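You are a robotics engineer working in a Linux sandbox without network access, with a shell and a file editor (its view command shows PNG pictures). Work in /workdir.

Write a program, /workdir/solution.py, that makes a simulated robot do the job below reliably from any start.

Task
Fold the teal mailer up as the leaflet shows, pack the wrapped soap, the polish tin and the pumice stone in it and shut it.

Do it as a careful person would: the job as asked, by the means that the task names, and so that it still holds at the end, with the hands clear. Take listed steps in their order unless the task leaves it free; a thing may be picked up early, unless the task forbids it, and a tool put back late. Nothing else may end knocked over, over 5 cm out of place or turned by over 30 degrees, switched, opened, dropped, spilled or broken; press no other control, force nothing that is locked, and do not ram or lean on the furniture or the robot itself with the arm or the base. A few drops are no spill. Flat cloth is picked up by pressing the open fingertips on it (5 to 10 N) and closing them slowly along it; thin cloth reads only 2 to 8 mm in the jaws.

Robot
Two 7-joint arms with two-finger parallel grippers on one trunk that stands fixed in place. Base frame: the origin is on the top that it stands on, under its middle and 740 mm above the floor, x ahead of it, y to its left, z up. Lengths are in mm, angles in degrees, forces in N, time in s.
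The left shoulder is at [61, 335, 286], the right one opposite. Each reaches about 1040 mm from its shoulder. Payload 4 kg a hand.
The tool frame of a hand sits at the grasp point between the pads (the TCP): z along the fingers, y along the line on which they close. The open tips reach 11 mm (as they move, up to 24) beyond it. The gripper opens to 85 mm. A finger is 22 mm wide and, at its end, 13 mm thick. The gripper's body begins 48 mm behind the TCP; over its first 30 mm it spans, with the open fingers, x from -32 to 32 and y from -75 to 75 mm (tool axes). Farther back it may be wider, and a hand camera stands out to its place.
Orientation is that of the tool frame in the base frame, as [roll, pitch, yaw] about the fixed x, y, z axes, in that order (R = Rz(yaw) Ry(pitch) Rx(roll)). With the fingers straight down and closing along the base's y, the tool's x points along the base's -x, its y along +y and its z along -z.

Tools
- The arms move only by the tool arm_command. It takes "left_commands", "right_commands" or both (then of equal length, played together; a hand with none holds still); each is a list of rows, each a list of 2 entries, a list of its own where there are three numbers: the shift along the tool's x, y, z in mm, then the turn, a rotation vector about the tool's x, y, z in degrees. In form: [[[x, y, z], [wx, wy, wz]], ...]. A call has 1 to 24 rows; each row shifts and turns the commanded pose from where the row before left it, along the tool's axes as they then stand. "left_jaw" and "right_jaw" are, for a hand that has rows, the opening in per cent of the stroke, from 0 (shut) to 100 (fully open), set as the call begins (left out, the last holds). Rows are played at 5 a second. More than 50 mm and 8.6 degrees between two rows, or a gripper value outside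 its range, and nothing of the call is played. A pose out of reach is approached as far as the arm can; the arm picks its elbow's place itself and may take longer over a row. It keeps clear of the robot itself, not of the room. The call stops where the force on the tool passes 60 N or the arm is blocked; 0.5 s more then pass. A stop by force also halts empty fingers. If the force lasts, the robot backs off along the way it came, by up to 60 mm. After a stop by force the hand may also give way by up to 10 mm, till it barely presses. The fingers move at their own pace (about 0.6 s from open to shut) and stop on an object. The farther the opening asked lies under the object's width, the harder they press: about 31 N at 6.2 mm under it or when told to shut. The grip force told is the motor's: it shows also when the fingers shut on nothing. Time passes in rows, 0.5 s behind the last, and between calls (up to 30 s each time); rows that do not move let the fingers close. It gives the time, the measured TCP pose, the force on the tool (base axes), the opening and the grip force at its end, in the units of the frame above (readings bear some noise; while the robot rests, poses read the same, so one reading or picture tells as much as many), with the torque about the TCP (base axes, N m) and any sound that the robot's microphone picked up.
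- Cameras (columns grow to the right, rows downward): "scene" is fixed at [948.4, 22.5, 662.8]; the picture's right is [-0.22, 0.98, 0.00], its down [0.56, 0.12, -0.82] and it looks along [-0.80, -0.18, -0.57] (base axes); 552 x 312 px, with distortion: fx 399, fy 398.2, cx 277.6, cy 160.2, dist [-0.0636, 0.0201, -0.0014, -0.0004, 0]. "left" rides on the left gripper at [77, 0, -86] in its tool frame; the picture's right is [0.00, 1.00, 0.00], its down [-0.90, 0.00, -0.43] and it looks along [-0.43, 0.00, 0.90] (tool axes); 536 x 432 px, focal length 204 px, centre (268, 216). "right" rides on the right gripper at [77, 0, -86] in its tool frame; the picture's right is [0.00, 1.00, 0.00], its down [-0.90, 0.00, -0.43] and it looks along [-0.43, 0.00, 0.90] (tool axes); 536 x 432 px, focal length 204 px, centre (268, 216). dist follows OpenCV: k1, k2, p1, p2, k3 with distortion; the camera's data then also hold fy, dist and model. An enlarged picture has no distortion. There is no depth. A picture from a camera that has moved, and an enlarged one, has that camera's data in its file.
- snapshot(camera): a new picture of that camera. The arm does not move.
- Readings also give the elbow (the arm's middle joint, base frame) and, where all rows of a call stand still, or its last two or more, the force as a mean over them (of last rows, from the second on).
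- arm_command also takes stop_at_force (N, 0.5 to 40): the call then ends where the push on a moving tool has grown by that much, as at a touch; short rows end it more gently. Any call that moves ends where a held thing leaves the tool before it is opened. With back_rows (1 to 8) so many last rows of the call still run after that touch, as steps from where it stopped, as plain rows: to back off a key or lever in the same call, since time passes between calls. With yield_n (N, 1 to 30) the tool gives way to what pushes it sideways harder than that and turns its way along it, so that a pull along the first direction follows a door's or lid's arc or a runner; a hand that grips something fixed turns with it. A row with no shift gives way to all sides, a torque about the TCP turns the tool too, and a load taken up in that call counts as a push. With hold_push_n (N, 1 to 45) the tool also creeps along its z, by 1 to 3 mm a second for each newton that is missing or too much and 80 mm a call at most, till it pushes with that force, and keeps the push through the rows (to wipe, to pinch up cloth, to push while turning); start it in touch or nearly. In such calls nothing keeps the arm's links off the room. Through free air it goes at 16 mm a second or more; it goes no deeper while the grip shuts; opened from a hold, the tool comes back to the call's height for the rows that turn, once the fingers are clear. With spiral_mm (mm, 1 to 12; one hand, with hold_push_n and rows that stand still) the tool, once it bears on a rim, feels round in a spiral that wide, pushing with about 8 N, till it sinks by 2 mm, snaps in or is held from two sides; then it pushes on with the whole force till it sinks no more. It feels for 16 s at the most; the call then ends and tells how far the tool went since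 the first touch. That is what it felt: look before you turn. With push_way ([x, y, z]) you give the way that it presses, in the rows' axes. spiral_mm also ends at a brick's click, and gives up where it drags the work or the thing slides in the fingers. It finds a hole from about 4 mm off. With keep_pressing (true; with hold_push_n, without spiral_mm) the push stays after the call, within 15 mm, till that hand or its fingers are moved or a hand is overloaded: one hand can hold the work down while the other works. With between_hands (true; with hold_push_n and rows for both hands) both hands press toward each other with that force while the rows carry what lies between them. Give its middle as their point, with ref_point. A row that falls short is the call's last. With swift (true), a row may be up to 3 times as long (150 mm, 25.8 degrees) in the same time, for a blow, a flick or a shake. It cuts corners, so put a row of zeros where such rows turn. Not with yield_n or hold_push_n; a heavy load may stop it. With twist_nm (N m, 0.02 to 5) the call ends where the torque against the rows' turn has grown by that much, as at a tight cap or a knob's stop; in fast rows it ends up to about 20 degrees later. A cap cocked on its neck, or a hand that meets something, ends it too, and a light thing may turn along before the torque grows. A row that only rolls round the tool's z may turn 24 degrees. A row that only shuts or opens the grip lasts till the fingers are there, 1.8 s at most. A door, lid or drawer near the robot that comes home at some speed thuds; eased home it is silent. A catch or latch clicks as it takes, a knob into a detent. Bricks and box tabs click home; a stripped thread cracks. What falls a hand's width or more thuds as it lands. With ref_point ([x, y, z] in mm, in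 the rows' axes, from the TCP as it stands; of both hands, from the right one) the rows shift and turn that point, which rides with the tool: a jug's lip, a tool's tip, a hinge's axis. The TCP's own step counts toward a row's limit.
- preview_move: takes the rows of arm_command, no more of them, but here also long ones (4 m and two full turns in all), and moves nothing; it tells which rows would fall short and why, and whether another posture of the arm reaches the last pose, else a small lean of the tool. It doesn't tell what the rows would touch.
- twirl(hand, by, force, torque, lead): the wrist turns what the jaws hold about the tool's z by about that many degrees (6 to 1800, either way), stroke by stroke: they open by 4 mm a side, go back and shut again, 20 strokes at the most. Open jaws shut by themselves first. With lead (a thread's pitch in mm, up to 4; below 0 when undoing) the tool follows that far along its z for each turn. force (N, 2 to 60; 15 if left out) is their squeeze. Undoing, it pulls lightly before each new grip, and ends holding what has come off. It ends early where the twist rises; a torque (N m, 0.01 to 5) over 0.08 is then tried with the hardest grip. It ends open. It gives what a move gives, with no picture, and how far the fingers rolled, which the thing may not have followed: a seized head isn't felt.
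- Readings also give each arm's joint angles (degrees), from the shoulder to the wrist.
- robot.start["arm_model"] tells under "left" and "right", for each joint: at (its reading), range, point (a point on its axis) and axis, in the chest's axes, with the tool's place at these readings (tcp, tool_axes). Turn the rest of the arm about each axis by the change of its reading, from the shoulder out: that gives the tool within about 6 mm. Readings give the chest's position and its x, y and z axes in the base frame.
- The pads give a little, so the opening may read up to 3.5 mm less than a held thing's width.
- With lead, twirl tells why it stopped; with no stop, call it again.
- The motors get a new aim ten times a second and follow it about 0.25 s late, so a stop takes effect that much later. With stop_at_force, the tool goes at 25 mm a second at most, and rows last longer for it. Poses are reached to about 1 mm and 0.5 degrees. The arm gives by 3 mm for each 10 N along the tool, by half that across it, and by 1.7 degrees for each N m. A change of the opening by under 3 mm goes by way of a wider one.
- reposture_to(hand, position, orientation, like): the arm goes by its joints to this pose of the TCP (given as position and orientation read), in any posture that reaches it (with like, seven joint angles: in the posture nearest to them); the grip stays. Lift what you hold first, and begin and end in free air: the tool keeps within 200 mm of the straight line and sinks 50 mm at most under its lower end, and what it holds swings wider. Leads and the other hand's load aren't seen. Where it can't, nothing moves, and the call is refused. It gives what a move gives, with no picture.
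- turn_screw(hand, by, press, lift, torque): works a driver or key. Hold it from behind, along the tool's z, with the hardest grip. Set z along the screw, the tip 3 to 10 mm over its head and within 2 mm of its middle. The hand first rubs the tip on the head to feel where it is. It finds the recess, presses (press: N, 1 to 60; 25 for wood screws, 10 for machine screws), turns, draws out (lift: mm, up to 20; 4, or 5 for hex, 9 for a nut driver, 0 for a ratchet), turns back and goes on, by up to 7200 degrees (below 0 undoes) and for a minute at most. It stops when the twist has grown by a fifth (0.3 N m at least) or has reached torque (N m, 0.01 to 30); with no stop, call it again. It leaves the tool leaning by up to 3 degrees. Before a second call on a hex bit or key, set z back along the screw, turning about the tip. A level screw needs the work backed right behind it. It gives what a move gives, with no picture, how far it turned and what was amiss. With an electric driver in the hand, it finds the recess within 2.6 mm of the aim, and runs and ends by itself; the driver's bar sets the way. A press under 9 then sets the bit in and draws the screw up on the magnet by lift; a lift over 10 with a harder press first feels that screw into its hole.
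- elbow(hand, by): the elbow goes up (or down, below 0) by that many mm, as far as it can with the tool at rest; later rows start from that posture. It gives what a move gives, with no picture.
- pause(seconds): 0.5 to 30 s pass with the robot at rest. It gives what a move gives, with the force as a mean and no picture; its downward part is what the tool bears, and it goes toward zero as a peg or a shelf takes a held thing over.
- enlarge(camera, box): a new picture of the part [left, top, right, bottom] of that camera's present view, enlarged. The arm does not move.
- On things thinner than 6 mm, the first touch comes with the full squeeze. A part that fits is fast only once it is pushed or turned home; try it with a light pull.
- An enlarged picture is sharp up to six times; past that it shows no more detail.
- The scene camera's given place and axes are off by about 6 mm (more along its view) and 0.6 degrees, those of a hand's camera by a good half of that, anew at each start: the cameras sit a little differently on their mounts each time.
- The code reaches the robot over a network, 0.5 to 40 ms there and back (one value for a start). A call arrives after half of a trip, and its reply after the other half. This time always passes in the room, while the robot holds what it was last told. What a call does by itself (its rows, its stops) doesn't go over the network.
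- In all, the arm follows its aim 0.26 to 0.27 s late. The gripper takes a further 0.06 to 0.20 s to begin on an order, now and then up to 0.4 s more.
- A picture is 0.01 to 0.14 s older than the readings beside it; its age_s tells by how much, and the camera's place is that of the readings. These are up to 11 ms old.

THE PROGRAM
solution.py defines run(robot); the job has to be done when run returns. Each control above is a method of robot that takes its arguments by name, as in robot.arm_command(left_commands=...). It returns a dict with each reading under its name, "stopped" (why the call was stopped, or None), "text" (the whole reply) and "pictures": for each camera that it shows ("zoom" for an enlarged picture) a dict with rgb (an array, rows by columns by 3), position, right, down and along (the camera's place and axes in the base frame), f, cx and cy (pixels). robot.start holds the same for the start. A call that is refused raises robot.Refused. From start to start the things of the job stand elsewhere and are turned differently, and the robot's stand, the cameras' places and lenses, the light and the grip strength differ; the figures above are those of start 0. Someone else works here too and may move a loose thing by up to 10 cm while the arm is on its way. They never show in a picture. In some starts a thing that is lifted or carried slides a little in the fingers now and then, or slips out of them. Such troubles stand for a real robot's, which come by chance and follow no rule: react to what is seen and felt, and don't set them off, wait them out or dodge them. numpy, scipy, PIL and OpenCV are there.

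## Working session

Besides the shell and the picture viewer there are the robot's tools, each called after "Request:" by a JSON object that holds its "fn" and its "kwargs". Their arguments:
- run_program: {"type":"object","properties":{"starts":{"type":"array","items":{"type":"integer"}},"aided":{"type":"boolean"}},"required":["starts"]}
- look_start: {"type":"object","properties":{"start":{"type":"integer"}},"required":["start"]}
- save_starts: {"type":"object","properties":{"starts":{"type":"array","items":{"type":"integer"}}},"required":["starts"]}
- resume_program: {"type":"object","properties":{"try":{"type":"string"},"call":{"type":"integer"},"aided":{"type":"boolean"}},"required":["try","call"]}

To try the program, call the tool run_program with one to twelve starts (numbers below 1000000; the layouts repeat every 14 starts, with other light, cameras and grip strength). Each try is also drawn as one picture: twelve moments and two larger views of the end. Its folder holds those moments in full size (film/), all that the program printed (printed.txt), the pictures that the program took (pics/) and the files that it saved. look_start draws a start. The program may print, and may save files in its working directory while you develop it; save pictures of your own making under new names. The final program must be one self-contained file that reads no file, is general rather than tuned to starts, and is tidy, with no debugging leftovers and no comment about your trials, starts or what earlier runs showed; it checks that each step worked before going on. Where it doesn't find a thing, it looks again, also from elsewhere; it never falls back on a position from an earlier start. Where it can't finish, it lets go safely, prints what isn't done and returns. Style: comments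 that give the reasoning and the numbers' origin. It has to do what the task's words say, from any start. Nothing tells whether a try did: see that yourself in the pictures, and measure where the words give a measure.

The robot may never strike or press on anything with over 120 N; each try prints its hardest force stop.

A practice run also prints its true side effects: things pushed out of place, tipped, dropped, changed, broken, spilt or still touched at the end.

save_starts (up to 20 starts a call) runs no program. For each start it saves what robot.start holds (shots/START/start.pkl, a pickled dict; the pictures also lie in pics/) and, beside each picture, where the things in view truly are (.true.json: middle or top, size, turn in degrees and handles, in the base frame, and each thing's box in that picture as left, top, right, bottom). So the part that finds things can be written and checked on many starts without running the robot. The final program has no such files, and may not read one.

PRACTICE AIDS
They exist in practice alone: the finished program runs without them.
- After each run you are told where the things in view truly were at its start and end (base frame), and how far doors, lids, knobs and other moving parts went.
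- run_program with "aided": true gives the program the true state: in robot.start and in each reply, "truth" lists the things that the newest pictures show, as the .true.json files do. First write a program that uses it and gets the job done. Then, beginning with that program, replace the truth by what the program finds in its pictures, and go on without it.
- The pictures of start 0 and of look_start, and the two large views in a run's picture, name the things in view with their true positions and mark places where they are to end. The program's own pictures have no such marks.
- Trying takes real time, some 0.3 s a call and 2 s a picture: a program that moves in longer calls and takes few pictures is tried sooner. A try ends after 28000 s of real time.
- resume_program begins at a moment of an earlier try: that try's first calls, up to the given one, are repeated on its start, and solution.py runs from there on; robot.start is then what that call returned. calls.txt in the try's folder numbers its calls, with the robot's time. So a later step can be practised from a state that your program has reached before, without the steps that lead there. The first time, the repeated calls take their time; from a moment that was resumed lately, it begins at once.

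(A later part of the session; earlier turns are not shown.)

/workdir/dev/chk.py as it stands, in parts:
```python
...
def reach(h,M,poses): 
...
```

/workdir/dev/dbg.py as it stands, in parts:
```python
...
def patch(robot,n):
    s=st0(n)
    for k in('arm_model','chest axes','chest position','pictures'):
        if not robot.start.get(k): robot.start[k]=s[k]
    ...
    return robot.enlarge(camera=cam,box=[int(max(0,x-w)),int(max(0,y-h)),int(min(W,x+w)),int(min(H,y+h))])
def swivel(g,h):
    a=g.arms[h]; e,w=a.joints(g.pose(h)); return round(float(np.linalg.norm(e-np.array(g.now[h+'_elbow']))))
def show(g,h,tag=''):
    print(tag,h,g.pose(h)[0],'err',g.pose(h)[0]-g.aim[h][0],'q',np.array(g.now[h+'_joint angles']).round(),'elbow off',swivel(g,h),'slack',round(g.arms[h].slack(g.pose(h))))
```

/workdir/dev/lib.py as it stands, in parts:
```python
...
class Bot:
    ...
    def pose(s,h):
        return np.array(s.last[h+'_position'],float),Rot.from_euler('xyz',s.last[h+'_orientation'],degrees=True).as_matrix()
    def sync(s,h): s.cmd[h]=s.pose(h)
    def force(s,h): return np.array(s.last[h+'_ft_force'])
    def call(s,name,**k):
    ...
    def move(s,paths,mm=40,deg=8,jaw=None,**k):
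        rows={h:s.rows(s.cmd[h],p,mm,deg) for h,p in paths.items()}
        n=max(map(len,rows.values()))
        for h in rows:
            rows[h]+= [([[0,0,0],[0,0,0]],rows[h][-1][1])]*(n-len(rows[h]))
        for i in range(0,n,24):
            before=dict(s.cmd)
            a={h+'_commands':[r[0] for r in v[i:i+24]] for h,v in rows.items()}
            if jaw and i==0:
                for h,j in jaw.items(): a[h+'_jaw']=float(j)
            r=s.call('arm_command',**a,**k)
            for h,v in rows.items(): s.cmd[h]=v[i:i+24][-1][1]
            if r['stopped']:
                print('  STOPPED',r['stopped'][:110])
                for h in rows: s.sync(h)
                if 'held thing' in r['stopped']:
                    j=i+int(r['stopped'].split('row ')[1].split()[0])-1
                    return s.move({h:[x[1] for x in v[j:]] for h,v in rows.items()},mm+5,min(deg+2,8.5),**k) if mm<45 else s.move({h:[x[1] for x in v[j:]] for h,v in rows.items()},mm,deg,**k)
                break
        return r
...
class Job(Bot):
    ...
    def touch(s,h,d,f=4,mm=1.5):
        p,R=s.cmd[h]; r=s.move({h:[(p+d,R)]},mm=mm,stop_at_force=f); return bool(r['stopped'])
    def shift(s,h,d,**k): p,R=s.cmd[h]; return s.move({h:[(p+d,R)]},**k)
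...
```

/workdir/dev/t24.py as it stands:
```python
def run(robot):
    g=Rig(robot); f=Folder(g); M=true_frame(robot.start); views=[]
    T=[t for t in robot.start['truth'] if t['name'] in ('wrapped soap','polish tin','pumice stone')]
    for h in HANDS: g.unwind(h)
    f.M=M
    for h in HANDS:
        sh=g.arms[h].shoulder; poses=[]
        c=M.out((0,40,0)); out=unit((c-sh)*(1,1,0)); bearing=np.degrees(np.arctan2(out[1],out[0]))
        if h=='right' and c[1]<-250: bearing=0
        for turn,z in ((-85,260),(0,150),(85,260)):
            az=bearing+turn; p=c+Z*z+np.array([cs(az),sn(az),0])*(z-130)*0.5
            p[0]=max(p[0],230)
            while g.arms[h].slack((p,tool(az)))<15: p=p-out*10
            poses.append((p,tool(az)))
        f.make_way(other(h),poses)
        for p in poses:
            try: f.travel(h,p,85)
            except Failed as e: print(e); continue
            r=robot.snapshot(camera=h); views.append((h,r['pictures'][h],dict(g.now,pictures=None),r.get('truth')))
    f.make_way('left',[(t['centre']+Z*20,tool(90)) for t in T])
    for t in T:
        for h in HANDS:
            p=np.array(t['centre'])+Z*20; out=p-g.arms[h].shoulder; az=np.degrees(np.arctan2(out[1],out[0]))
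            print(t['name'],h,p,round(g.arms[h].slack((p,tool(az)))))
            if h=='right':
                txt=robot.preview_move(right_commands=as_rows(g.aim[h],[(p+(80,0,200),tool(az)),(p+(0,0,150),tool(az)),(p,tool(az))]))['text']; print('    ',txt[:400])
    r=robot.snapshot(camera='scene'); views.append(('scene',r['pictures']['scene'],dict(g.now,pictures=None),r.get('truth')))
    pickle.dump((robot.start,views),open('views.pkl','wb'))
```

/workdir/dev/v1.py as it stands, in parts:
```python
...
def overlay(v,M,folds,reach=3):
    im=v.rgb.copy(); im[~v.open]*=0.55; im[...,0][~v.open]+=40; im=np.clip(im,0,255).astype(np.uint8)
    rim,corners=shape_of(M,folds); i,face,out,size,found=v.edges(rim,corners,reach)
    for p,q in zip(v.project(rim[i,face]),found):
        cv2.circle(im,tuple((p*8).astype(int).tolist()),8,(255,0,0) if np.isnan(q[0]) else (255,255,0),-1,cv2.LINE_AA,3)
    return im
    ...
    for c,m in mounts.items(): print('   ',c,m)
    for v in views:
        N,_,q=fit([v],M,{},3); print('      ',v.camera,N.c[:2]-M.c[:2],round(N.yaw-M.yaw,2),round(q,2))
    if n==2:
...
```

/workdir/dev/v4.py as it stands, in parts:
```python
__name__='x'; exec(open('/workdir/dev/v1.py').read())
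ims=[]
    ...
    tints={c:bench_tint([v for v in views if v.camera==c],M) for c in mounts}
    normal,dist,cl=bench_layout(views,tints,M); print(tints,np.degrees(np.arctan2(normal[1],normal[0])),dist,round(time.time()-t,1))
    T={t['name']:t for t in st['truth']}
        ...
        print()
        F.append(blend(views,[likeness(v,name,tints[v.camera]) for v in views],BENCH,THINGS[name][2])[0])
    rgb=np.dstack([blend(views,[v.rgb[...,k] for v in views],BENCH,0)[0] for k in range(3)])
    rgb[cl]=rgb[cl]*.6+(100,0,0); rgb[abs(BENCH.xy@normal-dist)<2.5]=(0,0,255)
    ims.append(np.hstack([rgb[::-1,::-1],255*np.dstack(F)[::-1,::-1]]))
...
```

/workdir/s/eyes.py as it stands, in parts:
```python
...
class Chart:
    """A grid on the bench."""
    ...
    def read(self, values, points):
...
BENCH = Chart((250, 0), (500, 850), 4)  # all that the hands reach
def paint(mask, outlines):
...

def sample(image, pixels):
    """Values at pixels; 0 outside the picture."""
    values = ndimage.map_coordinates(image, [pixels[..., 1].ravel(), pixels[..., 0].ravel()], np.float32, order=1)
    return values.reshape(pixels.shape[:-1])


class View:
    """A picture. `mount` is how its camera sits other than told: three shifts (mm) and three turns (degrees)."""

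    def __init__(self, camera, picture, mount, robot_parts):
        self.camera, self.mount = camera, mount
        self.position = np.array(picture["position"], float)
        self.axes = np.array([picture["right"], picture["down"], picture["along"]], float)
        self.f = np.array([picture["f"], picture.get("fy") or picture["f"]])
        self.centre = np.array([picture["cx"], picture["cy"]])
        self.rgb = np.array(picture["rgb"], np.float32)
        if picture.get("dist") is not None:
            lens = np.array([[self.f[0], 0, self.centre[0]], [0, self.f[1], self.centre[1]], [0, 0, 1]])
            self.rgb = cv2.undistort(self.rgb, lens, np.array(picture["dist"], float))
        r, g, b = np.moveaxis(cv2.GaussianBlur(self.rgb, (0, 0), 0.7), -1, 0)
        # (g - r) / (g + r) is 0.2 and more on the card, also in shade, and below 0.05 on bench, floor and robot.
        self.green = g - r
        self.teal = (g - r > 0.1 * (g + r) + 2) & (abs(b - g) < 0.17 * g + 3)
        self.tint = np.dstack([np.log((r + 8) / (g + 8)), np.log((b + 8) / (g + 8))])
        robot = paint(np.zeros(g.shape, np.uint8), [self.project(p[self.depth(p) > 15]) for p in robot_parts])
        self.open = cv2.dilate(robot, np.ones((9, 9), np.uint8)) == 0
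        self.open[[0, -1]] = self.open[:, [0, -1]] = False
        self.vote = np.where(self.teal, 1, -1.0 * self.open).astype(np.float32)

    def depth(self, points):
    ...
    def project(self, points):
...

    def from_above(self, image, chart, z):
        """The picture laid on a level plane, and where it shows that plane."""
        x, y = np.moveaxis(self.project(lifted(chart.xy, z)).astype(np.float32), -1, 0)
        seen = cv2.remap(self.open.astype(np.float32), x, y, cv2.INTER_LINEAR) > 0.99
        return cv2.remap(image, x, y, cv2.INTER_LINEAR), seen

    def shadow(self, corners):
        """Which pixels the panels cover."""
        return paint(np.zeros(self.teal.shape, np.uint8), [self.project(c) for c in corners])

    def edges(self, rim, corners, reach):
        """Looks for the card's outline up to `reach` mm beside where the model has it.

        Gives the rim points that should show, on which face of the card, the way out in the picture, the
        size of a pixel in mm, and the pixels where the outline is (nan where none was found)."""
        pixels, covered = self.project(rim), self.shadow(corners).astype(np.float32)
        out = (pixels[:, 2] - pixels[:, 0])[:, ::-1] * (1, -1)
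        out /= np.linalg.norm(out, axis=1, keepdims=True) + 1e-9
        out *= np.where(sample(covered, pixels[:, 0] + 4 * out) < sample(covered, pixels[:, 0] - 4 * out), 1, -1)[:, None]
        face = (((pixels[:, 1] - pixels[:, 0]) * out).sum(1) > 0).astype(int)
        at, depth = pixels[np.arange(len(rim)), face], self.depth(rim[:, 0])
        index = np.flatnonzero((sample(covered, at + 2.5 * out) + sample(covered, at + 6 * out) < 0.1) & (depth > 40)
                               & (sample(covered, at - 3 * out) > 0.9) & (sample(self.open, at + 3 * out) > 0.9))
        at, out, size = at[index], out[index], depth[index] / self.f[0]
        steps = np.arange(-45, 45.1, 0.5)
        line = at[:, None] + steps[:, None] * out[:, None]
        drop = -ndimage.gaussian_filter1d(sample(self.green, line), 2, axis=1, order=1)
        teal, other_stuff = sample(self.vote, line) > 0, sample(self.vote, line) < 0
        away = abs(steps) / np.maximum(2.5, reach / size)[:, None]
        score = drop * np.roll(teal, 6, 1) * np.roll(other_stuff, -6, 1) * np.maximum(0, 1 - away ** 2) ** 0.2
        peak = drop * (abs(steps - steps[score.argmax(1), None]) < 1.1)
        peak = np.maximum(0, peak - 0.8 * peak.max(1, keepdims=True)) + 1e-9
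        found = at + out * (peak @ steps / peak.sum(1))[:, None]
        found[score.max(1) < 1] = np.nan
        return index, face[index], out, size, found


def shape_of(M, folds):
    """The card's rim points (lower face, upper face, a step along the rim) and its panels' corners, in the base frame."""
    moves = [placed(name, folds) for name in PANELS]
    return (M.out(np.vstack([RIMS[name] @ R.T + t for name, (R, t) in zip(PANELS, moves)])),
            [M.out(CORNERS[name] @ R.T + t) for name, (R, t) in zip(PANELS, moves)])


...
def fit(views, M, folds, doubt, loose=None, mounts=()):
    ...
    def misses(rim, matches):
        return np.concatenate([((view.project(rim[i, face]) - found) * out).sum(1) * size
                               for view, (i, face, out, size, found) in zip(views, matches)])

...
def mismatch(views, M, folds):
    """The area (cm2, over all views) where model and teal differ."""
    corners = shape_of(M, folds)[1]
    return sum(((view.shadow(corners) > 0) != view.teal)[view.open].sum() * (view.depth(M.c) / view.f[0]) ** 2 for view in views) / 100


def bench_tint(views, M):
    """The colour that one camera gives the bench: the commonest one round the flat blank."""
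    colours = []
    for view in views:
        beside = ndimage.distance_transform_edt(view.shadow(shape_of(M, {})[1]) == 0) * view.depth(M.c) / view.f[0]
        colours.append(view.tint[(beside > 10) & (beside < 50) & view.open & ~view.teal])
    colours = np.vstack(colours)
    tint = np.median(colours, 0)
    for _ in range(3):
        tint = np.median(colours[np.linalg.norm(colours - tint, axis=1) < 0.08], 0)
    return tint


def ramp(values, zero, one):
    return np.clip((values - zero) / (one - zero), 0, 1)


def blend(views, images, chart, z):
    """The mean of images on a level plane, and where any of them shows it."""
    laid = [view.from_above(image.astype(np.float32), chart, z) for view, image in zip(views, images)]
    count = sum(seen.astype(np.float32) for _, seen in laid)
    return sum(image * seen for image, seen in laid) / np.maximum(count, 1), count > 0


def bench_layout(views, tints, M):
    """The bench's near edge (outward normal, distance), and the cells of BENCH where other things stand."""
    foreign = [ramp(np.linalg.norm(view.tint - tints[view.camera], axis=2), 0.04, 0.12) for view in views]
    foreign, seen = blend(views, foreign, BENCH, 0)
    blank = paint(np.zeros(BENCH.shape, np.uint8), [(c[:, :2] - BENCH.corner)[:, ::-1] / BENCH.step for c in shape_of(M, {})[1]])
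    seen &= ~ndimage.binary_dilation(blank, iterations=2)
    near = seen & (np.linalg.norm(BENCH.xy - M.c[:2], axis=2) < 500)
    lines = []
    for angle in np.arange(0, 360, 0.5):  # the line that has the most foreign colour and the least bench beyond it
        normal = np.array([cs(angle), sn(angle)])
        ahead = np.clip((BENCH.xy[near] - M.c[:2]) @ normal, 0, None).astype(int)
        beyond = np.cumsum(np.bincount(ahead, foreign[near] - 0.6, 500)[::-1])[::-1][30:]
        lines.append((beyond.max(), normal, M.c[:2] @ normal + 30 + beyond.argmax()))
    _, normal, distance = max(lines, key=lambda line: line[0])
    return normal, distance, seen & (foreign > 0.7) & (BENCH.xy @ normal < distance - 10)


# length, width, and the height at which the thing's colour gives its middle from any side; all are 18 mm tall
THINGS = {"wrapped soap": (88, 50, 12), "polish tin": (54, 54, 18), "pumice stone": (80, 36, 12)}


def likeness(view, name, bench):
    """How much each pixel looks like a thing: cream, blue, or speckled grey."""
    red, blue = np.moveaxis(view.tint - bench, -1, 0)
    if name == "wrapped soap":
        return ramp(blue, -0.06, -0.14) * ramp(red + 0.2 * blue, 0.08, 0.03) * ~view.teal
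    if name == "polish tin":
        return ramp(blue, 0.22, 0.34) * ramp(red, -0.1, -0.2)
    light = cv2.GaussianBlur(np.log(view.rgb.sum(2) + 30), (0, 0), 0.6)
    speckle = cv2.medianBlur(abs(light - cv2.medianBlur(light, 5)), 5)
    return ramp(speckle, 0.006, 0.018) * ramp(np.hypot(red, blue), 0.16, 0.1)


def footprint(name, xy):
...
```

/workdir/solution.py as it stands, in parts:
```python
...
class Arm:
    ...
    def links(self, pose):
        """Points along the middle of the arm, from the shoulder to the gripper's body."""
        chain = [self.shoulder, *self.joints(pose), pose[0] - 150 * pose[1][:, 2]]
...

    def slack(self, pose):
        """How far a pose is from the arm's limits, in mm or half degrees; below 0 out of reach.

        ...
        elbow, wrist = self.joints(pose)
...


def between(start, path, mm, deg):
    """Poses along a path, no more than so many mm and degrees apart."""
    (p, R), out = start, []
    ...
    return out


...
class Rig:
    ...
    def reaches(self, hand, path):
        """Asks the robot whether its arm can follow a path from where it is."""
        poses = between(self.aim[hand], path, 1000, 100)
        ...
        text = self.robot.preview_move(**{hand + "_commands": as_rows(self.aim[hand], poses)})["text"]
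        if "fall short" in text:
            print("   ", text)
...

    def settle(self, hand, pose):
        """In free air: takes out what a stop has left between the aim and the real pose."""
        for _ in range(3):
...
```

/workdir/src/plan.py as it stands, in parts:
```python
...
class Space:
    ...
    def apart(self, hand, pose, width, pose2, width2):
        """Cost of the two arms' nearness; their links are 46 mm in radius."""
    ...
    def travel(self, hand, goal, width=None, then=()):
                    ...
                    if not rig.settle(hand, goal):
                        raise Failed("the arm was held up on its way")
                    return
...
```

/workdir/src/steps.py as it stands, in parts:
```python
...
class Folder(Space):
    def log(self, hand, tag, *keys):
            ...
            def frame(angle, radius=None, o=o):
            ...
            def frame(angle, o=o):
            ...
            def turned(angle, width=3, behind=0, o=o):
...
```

```bash
cd /workdir; cat > s/geo.py <<'E'
"""Folds the teal mailer, packs the soap, the polish tin and the pumice stone, and shuts it.

The mailer's frame has its origin under the middle of the floor panel, u along the floor's length and
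v toward the lid. Lengths are in mm, angles in degrees, forces in N.

A crease springs back: it rests at about 0.6 of the angle that it was held at. So every flap is folded
far beyond its place. One hand does that while the other holds the card. The hands are bulky and the
arms stand close to the work, so before each step a planner chooses where the mailer is to lie, which
hand works and how both are turned. The cameras then fit a model of the card to its teal outline.
"""
import functools
import itertools

import cv2
import numpy as np
from scipy import ndimage
from scipy.spatial import cKDTree
from scipy.spatial.transform import Rotation

U, V, Z = np.eye(3)
HANDS = ("left", "right")


class Failed(Exception):
    """A step did not work."""


def sn(a):
    return np.sin(np.radians(a))


def cs(a):
    return np.cos(np.radians(a))


def size(v):
    return np.linalg.norm(v, axis=-1)


def unit(v):
    return np.asarray(v, float) / size(v)[..., None]


def bearing(v):
    return np.degrees(np.arctan2(v[1], v[0]))


def heading(deg):
    return np.array([cs(deg), sn(deg), 0])


def rot(axis, deg):
    x, y, z = unit(axis)
    k = np.array([[0, -z, y], [z, 0, -x], [-y, x, 0]])
    return np.eye(3) + sn(deg) * k + (1 - cs(deg)) * k @ k


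def wrap(deg):
    return (deg + 180) % 360 - 180


def ramp(values, zero, one):
    return np.clip((values - zero) / (one - zero), 0, 1)


def other(hand):
    return HANDS[hand == "left"]


def shifted(pose, by):
    return pose[0] + by, pose[1]


def lifted(points, z):
    points = np.asarray(points, float)
    return np.concatenate([points, np.full(points.shape[:-1] + (1,), z)], -1)


def thinned(points, step):
    return points[np.unique((points / step).round(), axis=0, return_index=True)[1]]


def grid(**choices):
    return [dict(zip(choices, values)) for values in itertools.product(*choices.values())]


class Frame:
    """A place and a turn on the bench."""

    def __init__(self, x, y, yaw):
        self.c, self.yaw, self.R = np.array([x, y, 0.0]), yaw, rot(Z, yaw)

    def out(self, p):
        return np.asarray(p, float) @ self.R.T + self.c

    def inv(self, p):
        return (np.asarray(p, float) - self.c) @ self.R

    def pose(self, pose):
        return self.out(pose[0]), self.R @ pose[1]

    def local(self, pose):
        return self.inv(pose[0]), self.R.T @ pose[1]

    def toward(self, goal, share):
        return Frame(*(self.c + share * (goal.c - self.c))[:2], self.yaw + share * wrap(goal.yaw - self.yaw))

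    def off(self, goal):
        """About how far a corner of the box is from where it would be at `goal`."""
        return size(goal.c - self.c) + 2 * abs(wrap(goal.yaw - self.yaw))


# --------------------------------------------------------------- the mailer
def mirrored(half):
    return half + [(-u, v) for u, v in half[::-1]]


# The blank, measured in pictures; the card is 3 mm thick. name: (parent, point on the crease, axis, outline)
# The floor's own angle tips it up about the back crease. Each end strip is outer wall, top and inner wall.
PANELS = {
    "floor": (None, (0, 56.5), -U, mirrored([(103.5, -56.5), (103.5, 56.5)])),
    "front": ("floor", (0, -56.5), -U, mirrored([(11, -116.5), (100, -116.5), (100, -56.5)])),
    "back": ("floor", (0, 56.5), U, mirrored([(100, 56.5), (100, 117.5)])),
    "lid": ("back", (0, 117.5), U, mirrored([(92, 117.5), (92, 226.5)])),
    "tuck": ("lid", (0, 226.5), U, mirrored([(87, 226.5), (87, 268), (83, 277), (75, 280.5)])),
}
EAR = [(100, 59.5), (151, 59.5), (151, 98.5), (126, 113), (100, 114)]
for side in (1, -1):
    for flap, carrier, crease, outline in (
        ("front ear", "front", 100, [(u, -v) for u, v in EAR]),
        ("back ear", "back", 100, EAR),
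        ("outer", "floor", 103.5, [(103.5, -57), (164, -57), (164, 57), (103.5, 57)]),
        ("top", ("outer", side), 164, [(164, -54), (170.5, -53), (170.5, 53), (164, 54)]),
        ("inner", ("top", side), 170.5, [(170.5, -53), (229, -50), (229, 50), (170.5, 53)]),
        ("wing", "lid", 92, [(92, 120), (108, 124), (126, 141), (143, 166), (143, 201), (92, 219)]),
    ):
        PANELS[flap, side] = (carrier, (side * crease, 0), -side * V, [(side * u, v) for u, v in outline])


def along_outline(corners, step):
    corners = np.asarray(corners, float)
    return np.vstack([np.linspace(a, b, max(1, int(size(b - a) / step)), endpoint=False)
                      for a, b in zip(corners, np.roll(corners, -1, 0))])


def depth_in(corners, points):
    polygon = np.asarray(corners, np.float32)
    return np.array([cv2.pointPolygonTest(polygon, (float(u), float(v)), True) for u, v in points])


def face_of(corners, step=14):
    spans = [np.arange(a + step / 2, b, step) for a, b in zip(np.min(corners, 0), np.max(corners, 0))]
    inside = np.array(list(itertools.product(*spans))).reshape(-1, 2)
    return lifted(np.vstack([along_outline(corners, step / 2), inside[depth_in(corners, inside) > 0]]), 1.5)


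def rim_of(corners):
    points = along_outline(corners, 6)
    ahead = np.roll(points, -1, 0) - points
    return np.stack([lifted(points + ahead / 2, 0), lifted(points + ahead / 2, 3), lifted(points + ahead, 0)], 1)


FACES = {name: face_of(panel[3]) for name, panel in PANELS.items()}
RIMS = {name: rim_of(panel[3]) for name, panel in PANELS.items()}
CORNERS = {name: np.vstack([lifted(panel[3], 0), lifted(panel[3], 3)]) for name, panel in PANELS.items()}


def placed(folds):
    """For each panel, the (R, t) that carries it from the flat blank to where the fold angles put it."""
    moves = {None: (np.eye(3), folds.get("slide", 0) * V)}
    for name, (parent, pivot, axis, _) in PANELS.items():
        R, t = moves[parent]
        pivot = np.array([*pivot, 1.5])
        Q = R @ rot(axis, folds[name]) if folds.get(name) else R
        moves[name] = Q, R @ pivot + t - Q @ pivot
    return {name: moves[name] for name in PANELS}


def folded(points, folds):
    return [points[name] @ R.T + t for name, (R, t) in placed(folds).items()]


def card(folds):
    return np.vstack(folded(FACES, folds))


# -------------------------------------------------------------- the gripper
def tip_z(width):
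    """How far the tips reach beyond the TCP: they swing on 57 mm links."""
    return np.sqrt(57.15 ** 2 - (width / 2 - 5.5) ** 2) - 32.9


def tool(camera, forward=0, side=0):
    """Fingers down, camera toward that azimuth; then the wrist leans to -v and to +u."""
    x = heading(camera)
    return rot(U, forward) @ rot(V, side) @ np.column_stack([x, np.cross(-Z, x), -Z])


def tips_at(point, R, width):
    """The pose that puts the middle between the fingertips on a point."""
    return np.asarray(point, float) - R[:, 2] * tip_z(width), R


def pad_at(point, R, width, toward):
    """The pose that puts the tip of one pad, the one on the side `toward`, on a point."""
    return tips_at(np.asarray(point, float) - R[:, 1] * np.sign(R[:, 1] @ toward) * width / 2, R, width)


FINGERS = 8  # so many of the hull's boxes are the fingers


def hull(width):
    """The hand as boxes (x0, x1, y0, y1, z0, z1) in the tool frame, measured in pictures of it."""
    h, t = width / 2, tip_z(width)
    half = [(-11, 11, h, h + 6, t - 37, t), (-11, 11, h, h + 15, t - 44, t - 7),
            (-11, 11, h, h + 21, t - 44, t - 20), (-11, 11, h, h + 27, t - 44, t - 33),
            (-11, 11, h + 10, h + 31, t - 57, t - 44), (-15, 15, 0.6 * h + 2, h + 13, -48, t - 44),
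            (-19, 19, 0, 0.6 * h + 20, -70, -48), (-16, 16, 57, 75, -92, -35), (-14, 14, 30, 60, -92, -78)]
    boxes = [b for x0, x1, y0, y1, z0, z1 in half for b in ((x0, x1, y0, y1, z0, z1), (x0, x1, -y1, -y0, z0, z1))]
    return np.array(boxes + [(-30, 30, -30, 30, -75, -48), (-38, 38, -38, 38, -150, -75), (-58, -38, -14, 14, -115, -75),
                             (38, 91, -13, 13, -108, -72), (38, 85, -43, 43, -165, -130), (-44, 44, -44, 44, -340, -150)], float)


# The edges of one finger, from the tip of its pad's face; it lies toward +y, and its back slopes by 22 degrees.
FINGER = np.array([(x, y, -z) for x in (-11, -4, 4, 11) for z in np.arange(0, 52, 3.5)
                   for y in (0, np.interp(z, (0, 7, 51), (6.5, 13, 31)))])
SHUT = np.vstack([FINGER, FINGER * (1, -1, 1)])


def touching(name, folds, at, R, shape):
    """Where a shape that is turned by R just touches a panel's outer face, opposite the blank's point `at`."""
    Q, t = placed(folds)[name]
    local = shape @ R.T @ Q
    depth = depth_in(PANELS[name][3], local[:, :2] + at)
    return Q @ (*at, -local[depth >= min(-1, depth.max()), 2].max()) + t


def gap(pose, boxes, points):
    """Least distance from points to the boxes of a hand; below 0 inside."""
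    p = (points - pose[0]) @ pose[1]
    p = p[(abs(p[:, :2]).max(1) < 125) & (p[:, 2] < 70)]
    d = np.maximum(boxes[:, None, 0::2] - p, p - boxes[:, None, 1::2])
    return (size(np.maximum(d, 0)) + np.minimum(d.max(2), 0)).min(initial=30)


def points_on(boxes, shares=(0, 1)):
    f = np.array(list(itertools.product(shares, repeat=3)))
    return boxes[:, None, 0::2] + f * (boxes[:, None, 1::2] - boxes[:, None, 0::2])


@functools.cache
def skin_at(width):
    return thinned(np.vstack([*points_on(hull(width)[:-6]), *points_on(hull(width)[-6:], (0, 0.5, 1))]), 5)


def skin(pose, width):
    """Points all over a hand."""
    return skin_at(round(width)) @ pose[1].T + pose[0]
E
cat > s/rig.py <<'E'


# ----------------------------------------------------------------- the arms
UPPER_ARM, FOREARM, WRIST = 421, 314, 310  # shoulder to elbow to wrist to TCP, from the arm model
MAST_PLATE = np.array([(-30, 75, -30, 30, 50, 95)])  # the camera mast stands at the origin; this juts out of its foot


def joints(shoulder, p, R):
    """Elbow and wrist for tool poses, with the elbow at its highest."""
    wrist = p - WRIST * R[..., 2]
    span, ahead = size(wrist - shoulder)[..., None], unit(wrist - shoulder)
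    along = np.minimum(UPPER_ARM, (UPPER_ARM ** 2 - FOREARM ** 2 + span ** 2) / (2 * span))
    up = np.sqrt(np.maximum(0, UPPER_ARM ** 2 - along ** 2))
    return shoulder + along * ahead + up * unit(Z - ahead * ahead[..., 2:]), wrist


def links(shoulder, p, R):
    """Points along the middle of the arm, from the shoulder to the gripper's body."""
    chain = np.broadcast_arrays(shoulder, *joints(shoulder, p, R), p - 150 * R[..., 2])
    return np.concatenate([np.linspace(a, b, n, axis=-2) for a, b, n in zip(chain, chain[1:], (9, 8, 4))], -2)


def slack(shoulder, p, R):
    """How far poses are from the arm's limits, in mm or half degrees; below 0 out of reach.

    The elbow's stop keeps the wrist 245 mm from the shoulder, the wrist bends by 117 degrees, and
    the last joint has its stop where the camera points to the inside of that bend."""
    elbow, wrist = joints(shoulder, p, R)
    span, fore = size(wrist - shoulder), unit(wrist - elbow)
    bend = np.degrees(np.arccos(np.clip((fore * R[..., 2]).sum(-1), -1, 1)))
    inside = 0.15 * (shoulder - wrist) * (1, 1, 0) / span[..., None] - fore
    roll = abs(np.degrees(np.arctan2((inside * R[..., 1]).sum(-1), (inside * R[..., 0]).sum(-1))))
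    return np.minimum(np.minimum(span - 258, 722 - span), np.minimum(2 * (110 - bend), roll - 15))


def tube(a, b, radius):
    across = np.linalg.svd([b - a])[2][1:]
    return (np.linspace(a, b, 12)[:, None] + radius * np.array([heading(t)[:2] for t in range(0, 360, 30)]) @ across).reshape(-1, 3)


def between(start, path, mm, deg):
    """Poses along a path, no more than so many mm and degrees apart."""
    (p, R), out = start, []
    for q, Q in path:
        turn = Rotation.from_matrix(R.T @ Q).as_rotvec()
        n = max(1, int(np.ceil(max(size(q - p) / mm, np.degrees(size(turn)) / deg) - 1e-6)))
        shares = np.arange(1, n + 1)[:, None] / n
        out += zip(p + (q - p) * shares, R @ Rotation.from_rotvec(turn * shares).as_matrix())
        p, R = q, Q
    return out


def as_rows(start, poses):
    return [[(R.T @ (q - p)).tolist(), Rotation.from_matrix(R.T @ Q).as_rotvec(degrees=True).tolist()]
            for (p, R), (q, Q) in zip([start] + poses, poses)]


class Rig:
    """The robot, driven by poses in the base frame. `aim` is the pose that each hand was last told."""

    def __init__(self, robot):
        self.robot, self.now, self.heard = robot, robot.start, ""
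        self.chest = np.array(robot.start["chest axes"], float), np.array(robot.start["chest position"], float)
        self.shoulder = {}
        for hand in HANDS:
            points = self.chain(hand)[0]
            self.shoulder[hand] = np.array([*points[0, :2], points[1, 2]])
        self.aim = {hand: self.pose(hand) for hand in HANDS}

    def pose(self, hand):
        turn = Rotation.from_euler("xyz", self.now[hand + "_orientation"], degrees=True)
        return np.array(self.now[hand + "_position"], float), turn.as_matrix()

    def force(self, hand):
        return np.array(self.now[hand + "_ft_force"], float)

    def width(self, hand):
        return float(np.clip(self.now[hand + "_width"], 0, 85))

    def chain(self, hand):
        """Where the joints are now, and their axes."""
        model = self.robot.start["arm_model"][hand]
        R, t, points, axes = self.chest[0].T, self.chest[1], [], []
        for point, axis, turn in zip(model["point"], model["axis"], np.subtract(self.now[hand + "_joint angles"], model["at"])):
            points.append(R @ point + t)
            axes.append(R @ axis)
            R = R @ rot(axis, turn)
            t = points[-1] - R @ point
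        return np.array(points), np.array(axes)

    def parts(self, camera):
        """The robot as that camera may see it: convex clouds of points."""
        parts = [tube(Z * 0, Z * 55, 52), tube(Z * 55, Z * 700, 30), *points_on(MAST_PLATE)]
        for hand in HANDS:
            (p, R), boxes, points = self.pose(hand), hull(self.width(hand)), self.chain(hand)[0]
            spine = [self.shoulder[hand] * (1, 1, 0), self.shoulder[hand], points[3], points[5], p - 150 * R[:, 2]]
            parts += [tube(a, b, 52) for a, b in zip(spine, spine[1:3 if hand == camera else 5])]
            parts += list(points_on(boxes[:-5 if hand == camera else -1]) @ R.T + p)
        return parts

    def call(self, name, **arguments):
        self.now = {**self.now, **getattr(self.robot, name)(**arguments)}
        self.heard += self.now["text"]
        return self.now

    def move(self, paths, mm=45, deg=8, jaws=None, **options):
        """Follows a path with one hand or both; `jaws` are openings in mm. False if it ended at an awaited touch."""
        poses = {hand: between(self.aim[hand], path, mm, deg) for hand, path in paths.items()}
        count = max(map(len, poses.values()))
        poses = {hand: p + p[-1:] * (count - len(p)) for hand, p in poses.items()}
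        jaws = {hand + "_jaw": float(np.clip(width / 0.85, 0, 100)) for hand, width in (jaws or {}).items()}
        for first in range(0, count, 24):
            part = {hand: p[first:first + 24] for hand, p in poses.items()}
            rows = {hand + "_commands": as_rows(self.aim[hand], p) for hand, p in part.items()}
            stopped = self.call("arm_command", **rows, **jaws, **options)["stopped"]
            self.aim.update({hand: p[-1] for hand, p in part.items()})
            if stopped or "out of reach" in self.now["text"]:
                self.aim.update({hand: self.pose(hand) for hand in paths})
                if stopped and "held thing" in stopped:
                    # Spread fingers that come off the card read like a grip that lets go. Real grips are checked by their width.
                    row = min(count - 1, first + int(stopped.split("row ")[1].split()[0]) - 1)
                    return self.move({hand: p[row:] for hand, p in poses.items()}, mm, deg, **options)
                if stopped and "stop_at_force" in options:
                    return False
                raise Failed(stopped or "a pose was out of reach")
            jaws = {}
        return True

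    def shift(self, hand, by, **options):
        return self.move({hand: [shifted(self.aim[hand], by)]}, **options)

    def jaws(self, hand, width, rows=3):
        self.move({hand: [self.aim[hand]] * rows}, jaws={hand: width})

    def bear(self, hand, force):
        """Pushes a hand down till it bears with that force; the arm gives 0.3 mm a newton. Gives the way that it took."""
        way = 0
        for _ in range(8):
            missing = force - self.force(hand)[2]
            if missing < 3:
                break
            self.shift(hand, -Z * min(missing, 30) * 0.28)
            way += min(missing, 30) * 0.28
        return way

    def reaches(self, hand, path):
        """Asks the robot whether its arm can follow a path from where it is."""
        poses = between(self.aim[hand], path, 1000, 100)
        poses = [poses[i] for i in np.unique(np.linspace(0, len(poses) - 1, 24).round().astype(int))]
        try:
            return "fall short" not in self.robot.preview_move(**{hand + "_commands": as_rows(self.aim[hand], poses)})["text"]
        except self.robot.Refused:
            return False

    def settle(self, hand):
        """In free air: takes out what a stop has left between the aim and the real pose."""
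        goal = self.aim[hand]
        for _ in range(3):
            p, R = self.pose(hand)
            if size(p - goal[0]) < 2.2 and Rotation.from_matrix(R.T @ goal[1]).magnitude() < np.radians(1.1):
                return
            if size(self.force(hand)) > 12:
                break
            self.aim[hand] = p, R
            self.move({hand: [goal]})
        raise Failed("the arm was held up on its way")

    def unwind(self):
        """Turns the hands till their last joints are in the middle of their range, and lifts the elbows."""
        paths = {}
        for hand, (p, R) in self.aim.items():
            needed = -self.now[hand + "_joint angles"][6] * np.sign(self.chain(hand)[1][6, 2])
            turn = needed + wrap(bearing(p - self.shoulder[hand]) - bearing(R[:, 0]) - needed)
            paths[hand] = [(p, rot(Z, turn * i / 4) @ R) for i in range(1, 5)]
        self.move(paths)
        for hand in HANDS:
            self.call("elbow", hand=hand, by=300)
E
python3 - <<'E'
s=open('/workdir/s/eyes.py').read()
s=s.replace('''def ramp(values, zero, one):
    return np.clip((values - zero) / (one - zero), 0, 1)


''','')
s=s.replace('''    moves = [placed(name, folds) for name in PANELS]
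    return (M.out(np.vstack([RIMS[name] @ R.T + t for name, (R, t) in zip(PANELS, moves)])),
            [M.out(CORNERS[name] @ R.T + t) for name, (R, t) in zip(PANELS, moves)])
''','''    return M.out(np.vstack(folded(RIMS, folds))), [M.out(corners) for corners in folded(CORNERS, folds)]
''')
s=s.replace("at, out, size = at[index]","at, out, pixel = at[index]").replace("reach / size","reach / pixel").replace("out, size, found","out, pixel, found").replace(".sum(1) * size",".sum(1) * pixel")
s=s.replace("np.linalg.norm(out, axis=1, keepdims=True) + 1e-9","size(out)[:, None] + 1e-9")
s=s.replace("np.linalg.norm(colours - tint, axis=1)","size(colours - tint)")
a=s.index('def blend('); 
s=s[:a]+'''def blend(views, images, chart, z):
    """The mean of images on a level plane, the sharper ones counting more, and where any of them shows it."""
    total = count = 0
    for view, image in zip(views, images):
        laid, seen = view.from_above(image.astype(np.float32), chart, z)
        weight = seen * (view.position[2] * view.f[0] / size(lifted(chart.xy, z) - view.position) ** 2) ** 2
        total, count = total + weight * laid, count + weight
    return total / np.maximum(count, 1e-9), count > 0


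def foreign(view, tints):
    """How little each pixel has of the bench's colour. Shade leaves the tint within 0.04; wood and floor are 0.15 off."""
    return ramp(size(view.tint - tints[view.camera]), 0.04, 0.12)


def bench_layout(views, tints, M):
    """The bench's near edge (outward normal, distance), and the cells of BENCH that are bare and that are taken."""
    strange, seen = blend(views, [foreign(view, tints) for view in views], BENCH, 0)
    blank = paint(np.zeros(BENCH.shape, np.uint8), [(c[:, :2] - BENCH.corner)[:, ::-1] / BENCH.step for c in shape_of(M, {})[1]])
    blank = ndimage.binary_dilation(blank, iterations=3)
    near = seen & ~blank & (size(BENCH.xy - M.c[:2]) < 500)
    places, gain, lines = BENCH.xy[near] - M.c[:2], strange[near] - 0.6, []
    for angle in np.arange(0, 360, 0.5):  # the line that has the most foreign colour and the least bench beyond it
        normal = heading(angle)
        beyond = np.cumsum(np.bincount(np.maximum(places @ normal[:2], 0).astype(int), gain, 500)[::-1])[::-1][30:]
        lines.append((beyond.max(), normal, M.c @ normal + 30 + beyond.argmax()))
    _, normal, distance = max(lines, key=lambda line: line[0])
    on_bench = BENCH.xy @ normal[:2] < distance - 10
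    return normal, distance, on_bench & (blank | seen & (strange < 0.5)), on_bench & ~blank & (strange > 0.7)


# length, width, and the height at which a thing's colour gives its middle from any side; all are 18 mm tall
THINGS = {"wrapped soap": (88, 50, 9), "polish tin": (54, 54, 14), "pumice stone": (80, 36, 10)}


def likeness(view, name, tints):
    """How much each pixel looks like a thing: cream, blue, or speckled grey."""
    red, blue = np.moveaxis(view.tint - tints[view.camera], -1, 0)
    if name == "wrapped soap":
        return ramp(blue, -0.06, -0.14) * ramp(red + 0.2 * blue, 0.08, 0.03) * ~view.teal
    if name == "polish tin":
        return ramp(blue, 0.22, 0.34) * ramp(red, -0.1, -0.2)
    light = cv2.GaussianBlur(np.log(view.rgb.sum(2) + 30), (0, 0), 0.6)
    speckle = cv2.medianBlur(abs(light - cv2.medianBlur(light, 5)), 5)
    return ramp(speckle, 0.006, 0.018) * ramp(np.hypot(red, blue), 0.16, 0.1)


def footprint(name, xy):
    """Distance from a thing's outline, for points in its own frame; below 0 inside."""
    length, width, _ = THINGS[name]
    if length == width:
        return size(xy[..., :2]) - width / 2
    over = abs(xy[..., :2]) - (length / 2, width / 2)
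    return size(np.maximum(over, 0)) + np.minimum(over.max(-1), 0)


def find(views, tints, name, chart, above=0, allowed=None):
    """Where a thing's shape is most filled with its look and least ringed by it or by wood. Gives place and score (1 at best)."""
    looks = [likeness(view, name, tints) for view in views]
    rings = [np.maximum(look, 0.5 * ramp(view.tint[..., 1] - tints[view.camera][1], -0.06, -0.14)) for view, look in zip(views, looks)]
    turns = np.arange(0, 180, 10) if THINGS[name][0] > THINGS[name][1] else np.zeros(1)
    for _ in range(2):
        (like, seen), (ring, _) = (blend(views, images, chart, THINGS[name][2] + above) for images in (looks, rings))
        window, best = Chart((0, 0), 64, chart.step), (-np.inf,)
        barred = 0 if allowed is None else 1.0 * ~BENCH.read(allowed, chart.xy)
        for yaw in turns:
            beside, score = footprint(name, window.xy @ rot(Z, yaw)[:2, :2]) / chart.step, -barred
            for image, part in ((like, ramp(beside, 0.5, -0.5)), (-ring, ramp(beside, -0.5, 0.5) * (beside < 14 / chart.step))):
                total, shown = (cv2.filter2D(np.float32(a), -1, part / part.sum(), borderType=cv2.BORDER_CONSTANT) for a in (image, seen))
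                score = score + total / np.maximum(shown, 0.5)
            best = max(best, (score.max(), *chart.xy.reshape(-1, 2)[score.argmax()], yaw))
        chart, turns = Chart(best[1:3], 76, 1), best[3] + (np.arange(-8, 8.1, 1) if len(turns) > 1 else turns)
    return Frame(*best[1:]), best[0]
'''
open('/workdir/s/eyes.py','w').write(s)
s=open('/workdir/dev/v1.py').read()
s=s.replace("out,size,found","out,pixel,found")
open('/workdir/dev/v1.py','w').write(s)
s=open('/workdir/dev/v4.py').read()
s=s.replace("normal,dist,cl=","normal,dist,bare,cl=").replace("likeness(v,name,tints[v.camera])","likeness(v,name,tints)").replace("BENCH.xy@normal","BENCH.xy@normal[:2]").replace("print(tints,","print(")
s=s.replace("        for v in views:\n            P,sc=find([v]","        for v in []:\n            P,sc=find([v]")
open('/workdir/dev/v4.py','w').write(s)
s=open('/workdir/dev/dbg.py').read()
s=s[:s.index('def swivel')]
open('/workdir/dev/dbg.py','w').write(s)
E
python3 dev/v4.py
```

```text
0 search [ 129. -168.] 50 fit [0.54 0.89] -0.4 q 0.97 t 6.2 1.2 mism 180.27748146426492
-45.000000000000014 360.0034576989576 0.9
   wrapped soap [-1.  0.] 0 0.76 1.7 | 
   polish tin [0. 0.] 0 0.81 0.7 | 
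   pumice stone [1. 3.] -1 0.71 2.1 | 
2 search [ 197. -388.] 100 fit [-0.13  0.39] 0.08 q 0.97 t 3.9 1.5 mism 553.1305356324607
-31.000000000000018 461.52101460816993 0.6
   wrapped soap [-1. -6.] 0 0.68 1.5 | 
   polish tin [ 2. -1.] 25 0.74 0.4 | 
   pumice stone [ 2. -2.] 1 0.69 1.4 | 
4 search [236. -39.] 90 fit [-0.06  0.31] 0.14 q 0.97 t 6.2 2.0 mism 278.2543056205799
0.0 410.93934601181286 1.2
   wrapped soap [ 0. -8.] 2 0.62 2.4 | 
   polish tin [1. 1.] 2 0.78 0.9 | 
   pumice stone [-183.   69.] 3 0.63 2.6 | 
11 search [252.  -1.] 100 fit [-0.38  0.22] -0.49 q 0.96 t 3.8 1.5 mism 350.17212053765206
-1.0000000000000029 418.596993898818 0.8
   wrapped soap [ 0. -1.] -1 0.7 2.6 | 
   polish tin [1. 0.] -17 0.78 0.7 | 
   pumice stone [  6. 287.] 35 0.69 1.8 | 
```

```bash
cd /workdir; python3 - <<'E'
s=open('/workdir/s/eyes.py').read()
a=s.index('def sample('); b=s.index('class View')
s=s[:a]+'''def sample(image, pixels):
    """Values at rows of pixels; 0 outside the picture."""
    return cv2.remap(image, np.float32(pixels), None, cv2.INTER_LINEAR) if len(pixels) else np.zeros(pixels.shape[:-1])


'''+s[b:]
a=s.index('        pixels, covered ='); b=s.index('        at, out, pixel =')
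s=s[:a]+'''        pixels, depth, covered = self.project(rim), self.depth(rim[:, 0]), np.float32(self.shadow(corners))
        out = (pixels[:, 2] - pixels[:, 0])[:, ::-1] * (1, -1)
        out /= size(out)[:, None] + 1e-9
        out *= np.where(sample(covered, pixels[:, :1] + 4 * out[:, None]) < sample(covered, pixels[:, :1] - 4 * out[:, None]), 1, -1)
        face = (((pixels[:, 1] - pixels[:, 0]) * out).sum(1) > 0).astype(int)
        at = pixels[np.arange(len(rim)), face]
        probes = at[:, None] + np.array([[-3], [2.5], [6]]) * out[:, None]
        index = np.flatnonzero((abs(sample(covered, probes) - (1, 0, 0)).sum(1) < 0.2)
                               & (sample(self.open, probes)[:, 1] > 0.9) & (depth > 40))
'''+s[b:]
s=s.replace('''        self.open = cv2.dilate(robot, np.ones((9, 9), np.uint8)) == 0
        self.open[[0, -1]] = self.open[:, [0, -1]] = False
        self.vote = np.where(self.teal, 1, -1.0 * self.open).astype(np.float32)
''','''        self.open = np.float32(cv2.dilate(robot, np.ones((9, 9), np.uint8)) == 0)
        self.open[[0, -1]] = self.open[:, [0, -1]] = 0
        self.vote = np.where(self.teal, 1, -self.open)
''')
a=s.index('    def from_above'); b=s.index('    def shadow')
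s=s[:a]+s[b:]
s=s.replace("((view.shadow(corners) > 0) != view.teal)[view.open].sum()","((view.shadow(corners) != view.teal) * view.open).sum()")
s=s.replace("& view.open & ~view.teal","& (view.vote < 0)")
a=s.index('def blend('); b=s.index('# length, width, and')
s=s[:a]+'''def blend(views, images, chart, z):
    """The mean of images on a level plane, the sharper ones counting more, and where any shows it with under 5 mm a pixel."""
    total, count, points = 0, 0, lifted(chart.xy, z)
    for view, image in zip(views, images):
        pixels, sharpness = view.project(points), view.position[2] * view.f[0] / ((points - view.position) ** 2).sum(2)
        weight = (sample(view.open, pixels) > 0.99) * sharpness ** 2
        total, count = total + weight[..., None] * np.atleast_3d(sample(np.float32(image), pixels)), count + weight
    seen = count > 0.2 ** 2
    return *np.moveaxis(total, 2, 0) / np.where(seen, count, np.inf), seen


def bench_layout(views, tints, M):
    """The bench's near edge (outward normal, distance), and the cells of BENCH that are bare and that are taken."""
    # Shade leaves the bench's tint within 0.04; the neighbours' boards and the room's floor are 0.15 off.
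    strange, seen = blend(views, [ramp(size(view.tint - tints[view.camera]), 0.04, 0.12) for view in views], BENCH, 0)
    blank = paint(np.zeros(BENCH.shape, np.uint8), [(c[:, :2] - BENCH.corner)[:, ::-1] / BENCH.step for c in shape_of(M, {})[1]])
    blank = ndimage.binary_dilation(blank, iterations=3)
    near = seen & ~blank & (size(BENCH.xy - M.c[:2]) < 550)
    places, gain, lines = BENCH.xy[near] - M.c[:2], strange[near] - 0.5, []
    for angle in np.arange(0, 360, 0.5):  # the longest line with bench on this side and other colours beyond
        normal = heading(angle)
        profile = np.cumsum(np.bincount(np.maximum(places @ normal[:2], 0).astype(int), gain, 400)[:400])
        step = (profile[60:] + profile[:-60] - 2 * profile[30:-30]) * (2 - normal @ M.R @ V)
        lines.append((step.max(), normal, M.c @ normal + 30 + step.argmax()))
    _, normal, distance = max(lines, key=lambda line: line[0])
    on_bench = BENCH.xy @ normal[:2] < distance - 10
    return normal, distance, on_bench & (blank | seen & (strange < 0.5)), on_bench & ~blank & (strange > 0.7)


'''+s[b:]
a=s.index('def find(')
s=s[:a]+'''def find(views, tints, name, chart, above=0, allowed=None):
    """Where a thing's shape is most filled with its look and least ringed by it or by wood. Gives place and score (1 at best)."""
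    looks = [likeness(view, name, tints) for view in views]
    looks = [np.dstack([look, np.maximum(look, 0.5 * ramp(view.tint[..., 1] - tints[view.camera][1], -0.06, -0.14))])
             for view, look in zip(views, looks)]
    turns = np.arange(0, 180, 10) if THINGS[name][0] > THINGS[name][1] else np.zeros(1)
    for ring_from in (4, 0):  # first the right spot, then the exact place
        like, unlike, seen = blend(views, looks, chart, THINGS[name][2] + above)
        window, best = Chart((0, 0), 64, chart.step), (-np.inf,)
        barred = 0 if allowed is None else 1.0 * ~BENCH.read(allowed, chart.xy)
        for yaw in turns:
            beside, score = footprint(name, window.xy @ rot(Z, yaw)[:2, :2]), -barred
            inside = ramp(beside / chart.step, 0.5, -0.5)
            for image, part in ((like, inside), (-unlike, (1 - inside) * (beside > ring_from - 1) * (beside < ring_from + 14))):
                total, shown = (cv2.filter2D(np.float32(a), -1, part / part.sum(), borderType=cv2.BORDER_CONSTANT) for a in (image, seen))
                score = score + total / np.maximum(shown, 0.6)
            best = max(best, (score.max(), *chart.xy.reshape(-1, 2)[score.argmax()], yaw))
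        chart, turns = Chart(best[1:3], 76, 1), best[3] + (np.arange(-8, 8.1, 1) if len(turns) > 1 else turns)
    return Frame(*best[1:]), best[0]
'''
open('/workdir/s/eyes.py','w').write(s)
s=open('/workdir/dev/v1.py').read()
s=s.replace("im[~v.open]*=0.55; im[...,0][~v.open]+=40","im[v.open==0]*=0.55; im[...,0][v.open==0]+=40")
open('/workdir/dev/v1.py','w').write(s)
E
python3 dev/v4.py; uptime
```

```text
0 search [ 129. -168.] 50 fit [0.53 0.89] -0.4 q 0.97 t 2.2 0.7 mism 180.0224018621844
-45.000000000000014 359.99858939810986 0.7
   wrapped soap [-1.  0.] 0 0.76 1.2 | 
   polish tin [0. 0.] 0 0.81 0.2 | 
   pumice stone [1. 3.] -1 0.71 1.5 | 
2 search [ 197. -388.] 100 fit [-0.13  0.39] 0.08 q 0.97 t 1.7 0.9 mism 553.2623471868777
0.5 358.4768052030647 1.0
   wrapped soap [-1. -6.] 0 0.68 1.4 | 
   polish tin [ 2. -1.] 25 0.74 0.2 | 
   pumice stone [ 2. -2.] 1 0.69 1.4 | 
4 search [236. -39.] 90 fit [-0.06  0.31] 0.14 q 0.97 t 1.9 0.8 mism 278.12793650708096
0.0 409.94078016796186 0.5
   wrapped soap [ 0. -8.] 2 0.62 1.1 | 
   polish tin [1. 1.] 2 0.78 0.2 | 
   pumice stone [0. 4.] -1 0.6 1.1 | 
11 search [252.  -1.] 100 fit [-0.39  0.22] -0.49 q 0.96 t 1.7 0.7 mism 350.1411255792482
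0.0 411.60768767463577 1.0
   wrapped soap [ 0. -1.] -1 0.7 2.4 | 
   polish tin [1. 0.] -17 0.78 0.5 | 
   pumice stone [-3.  3.] -1 0.56 1.4 | 
 13:41:05 up  3:57,  0 users,  load average: 0.77, 0.41, 0.20
```

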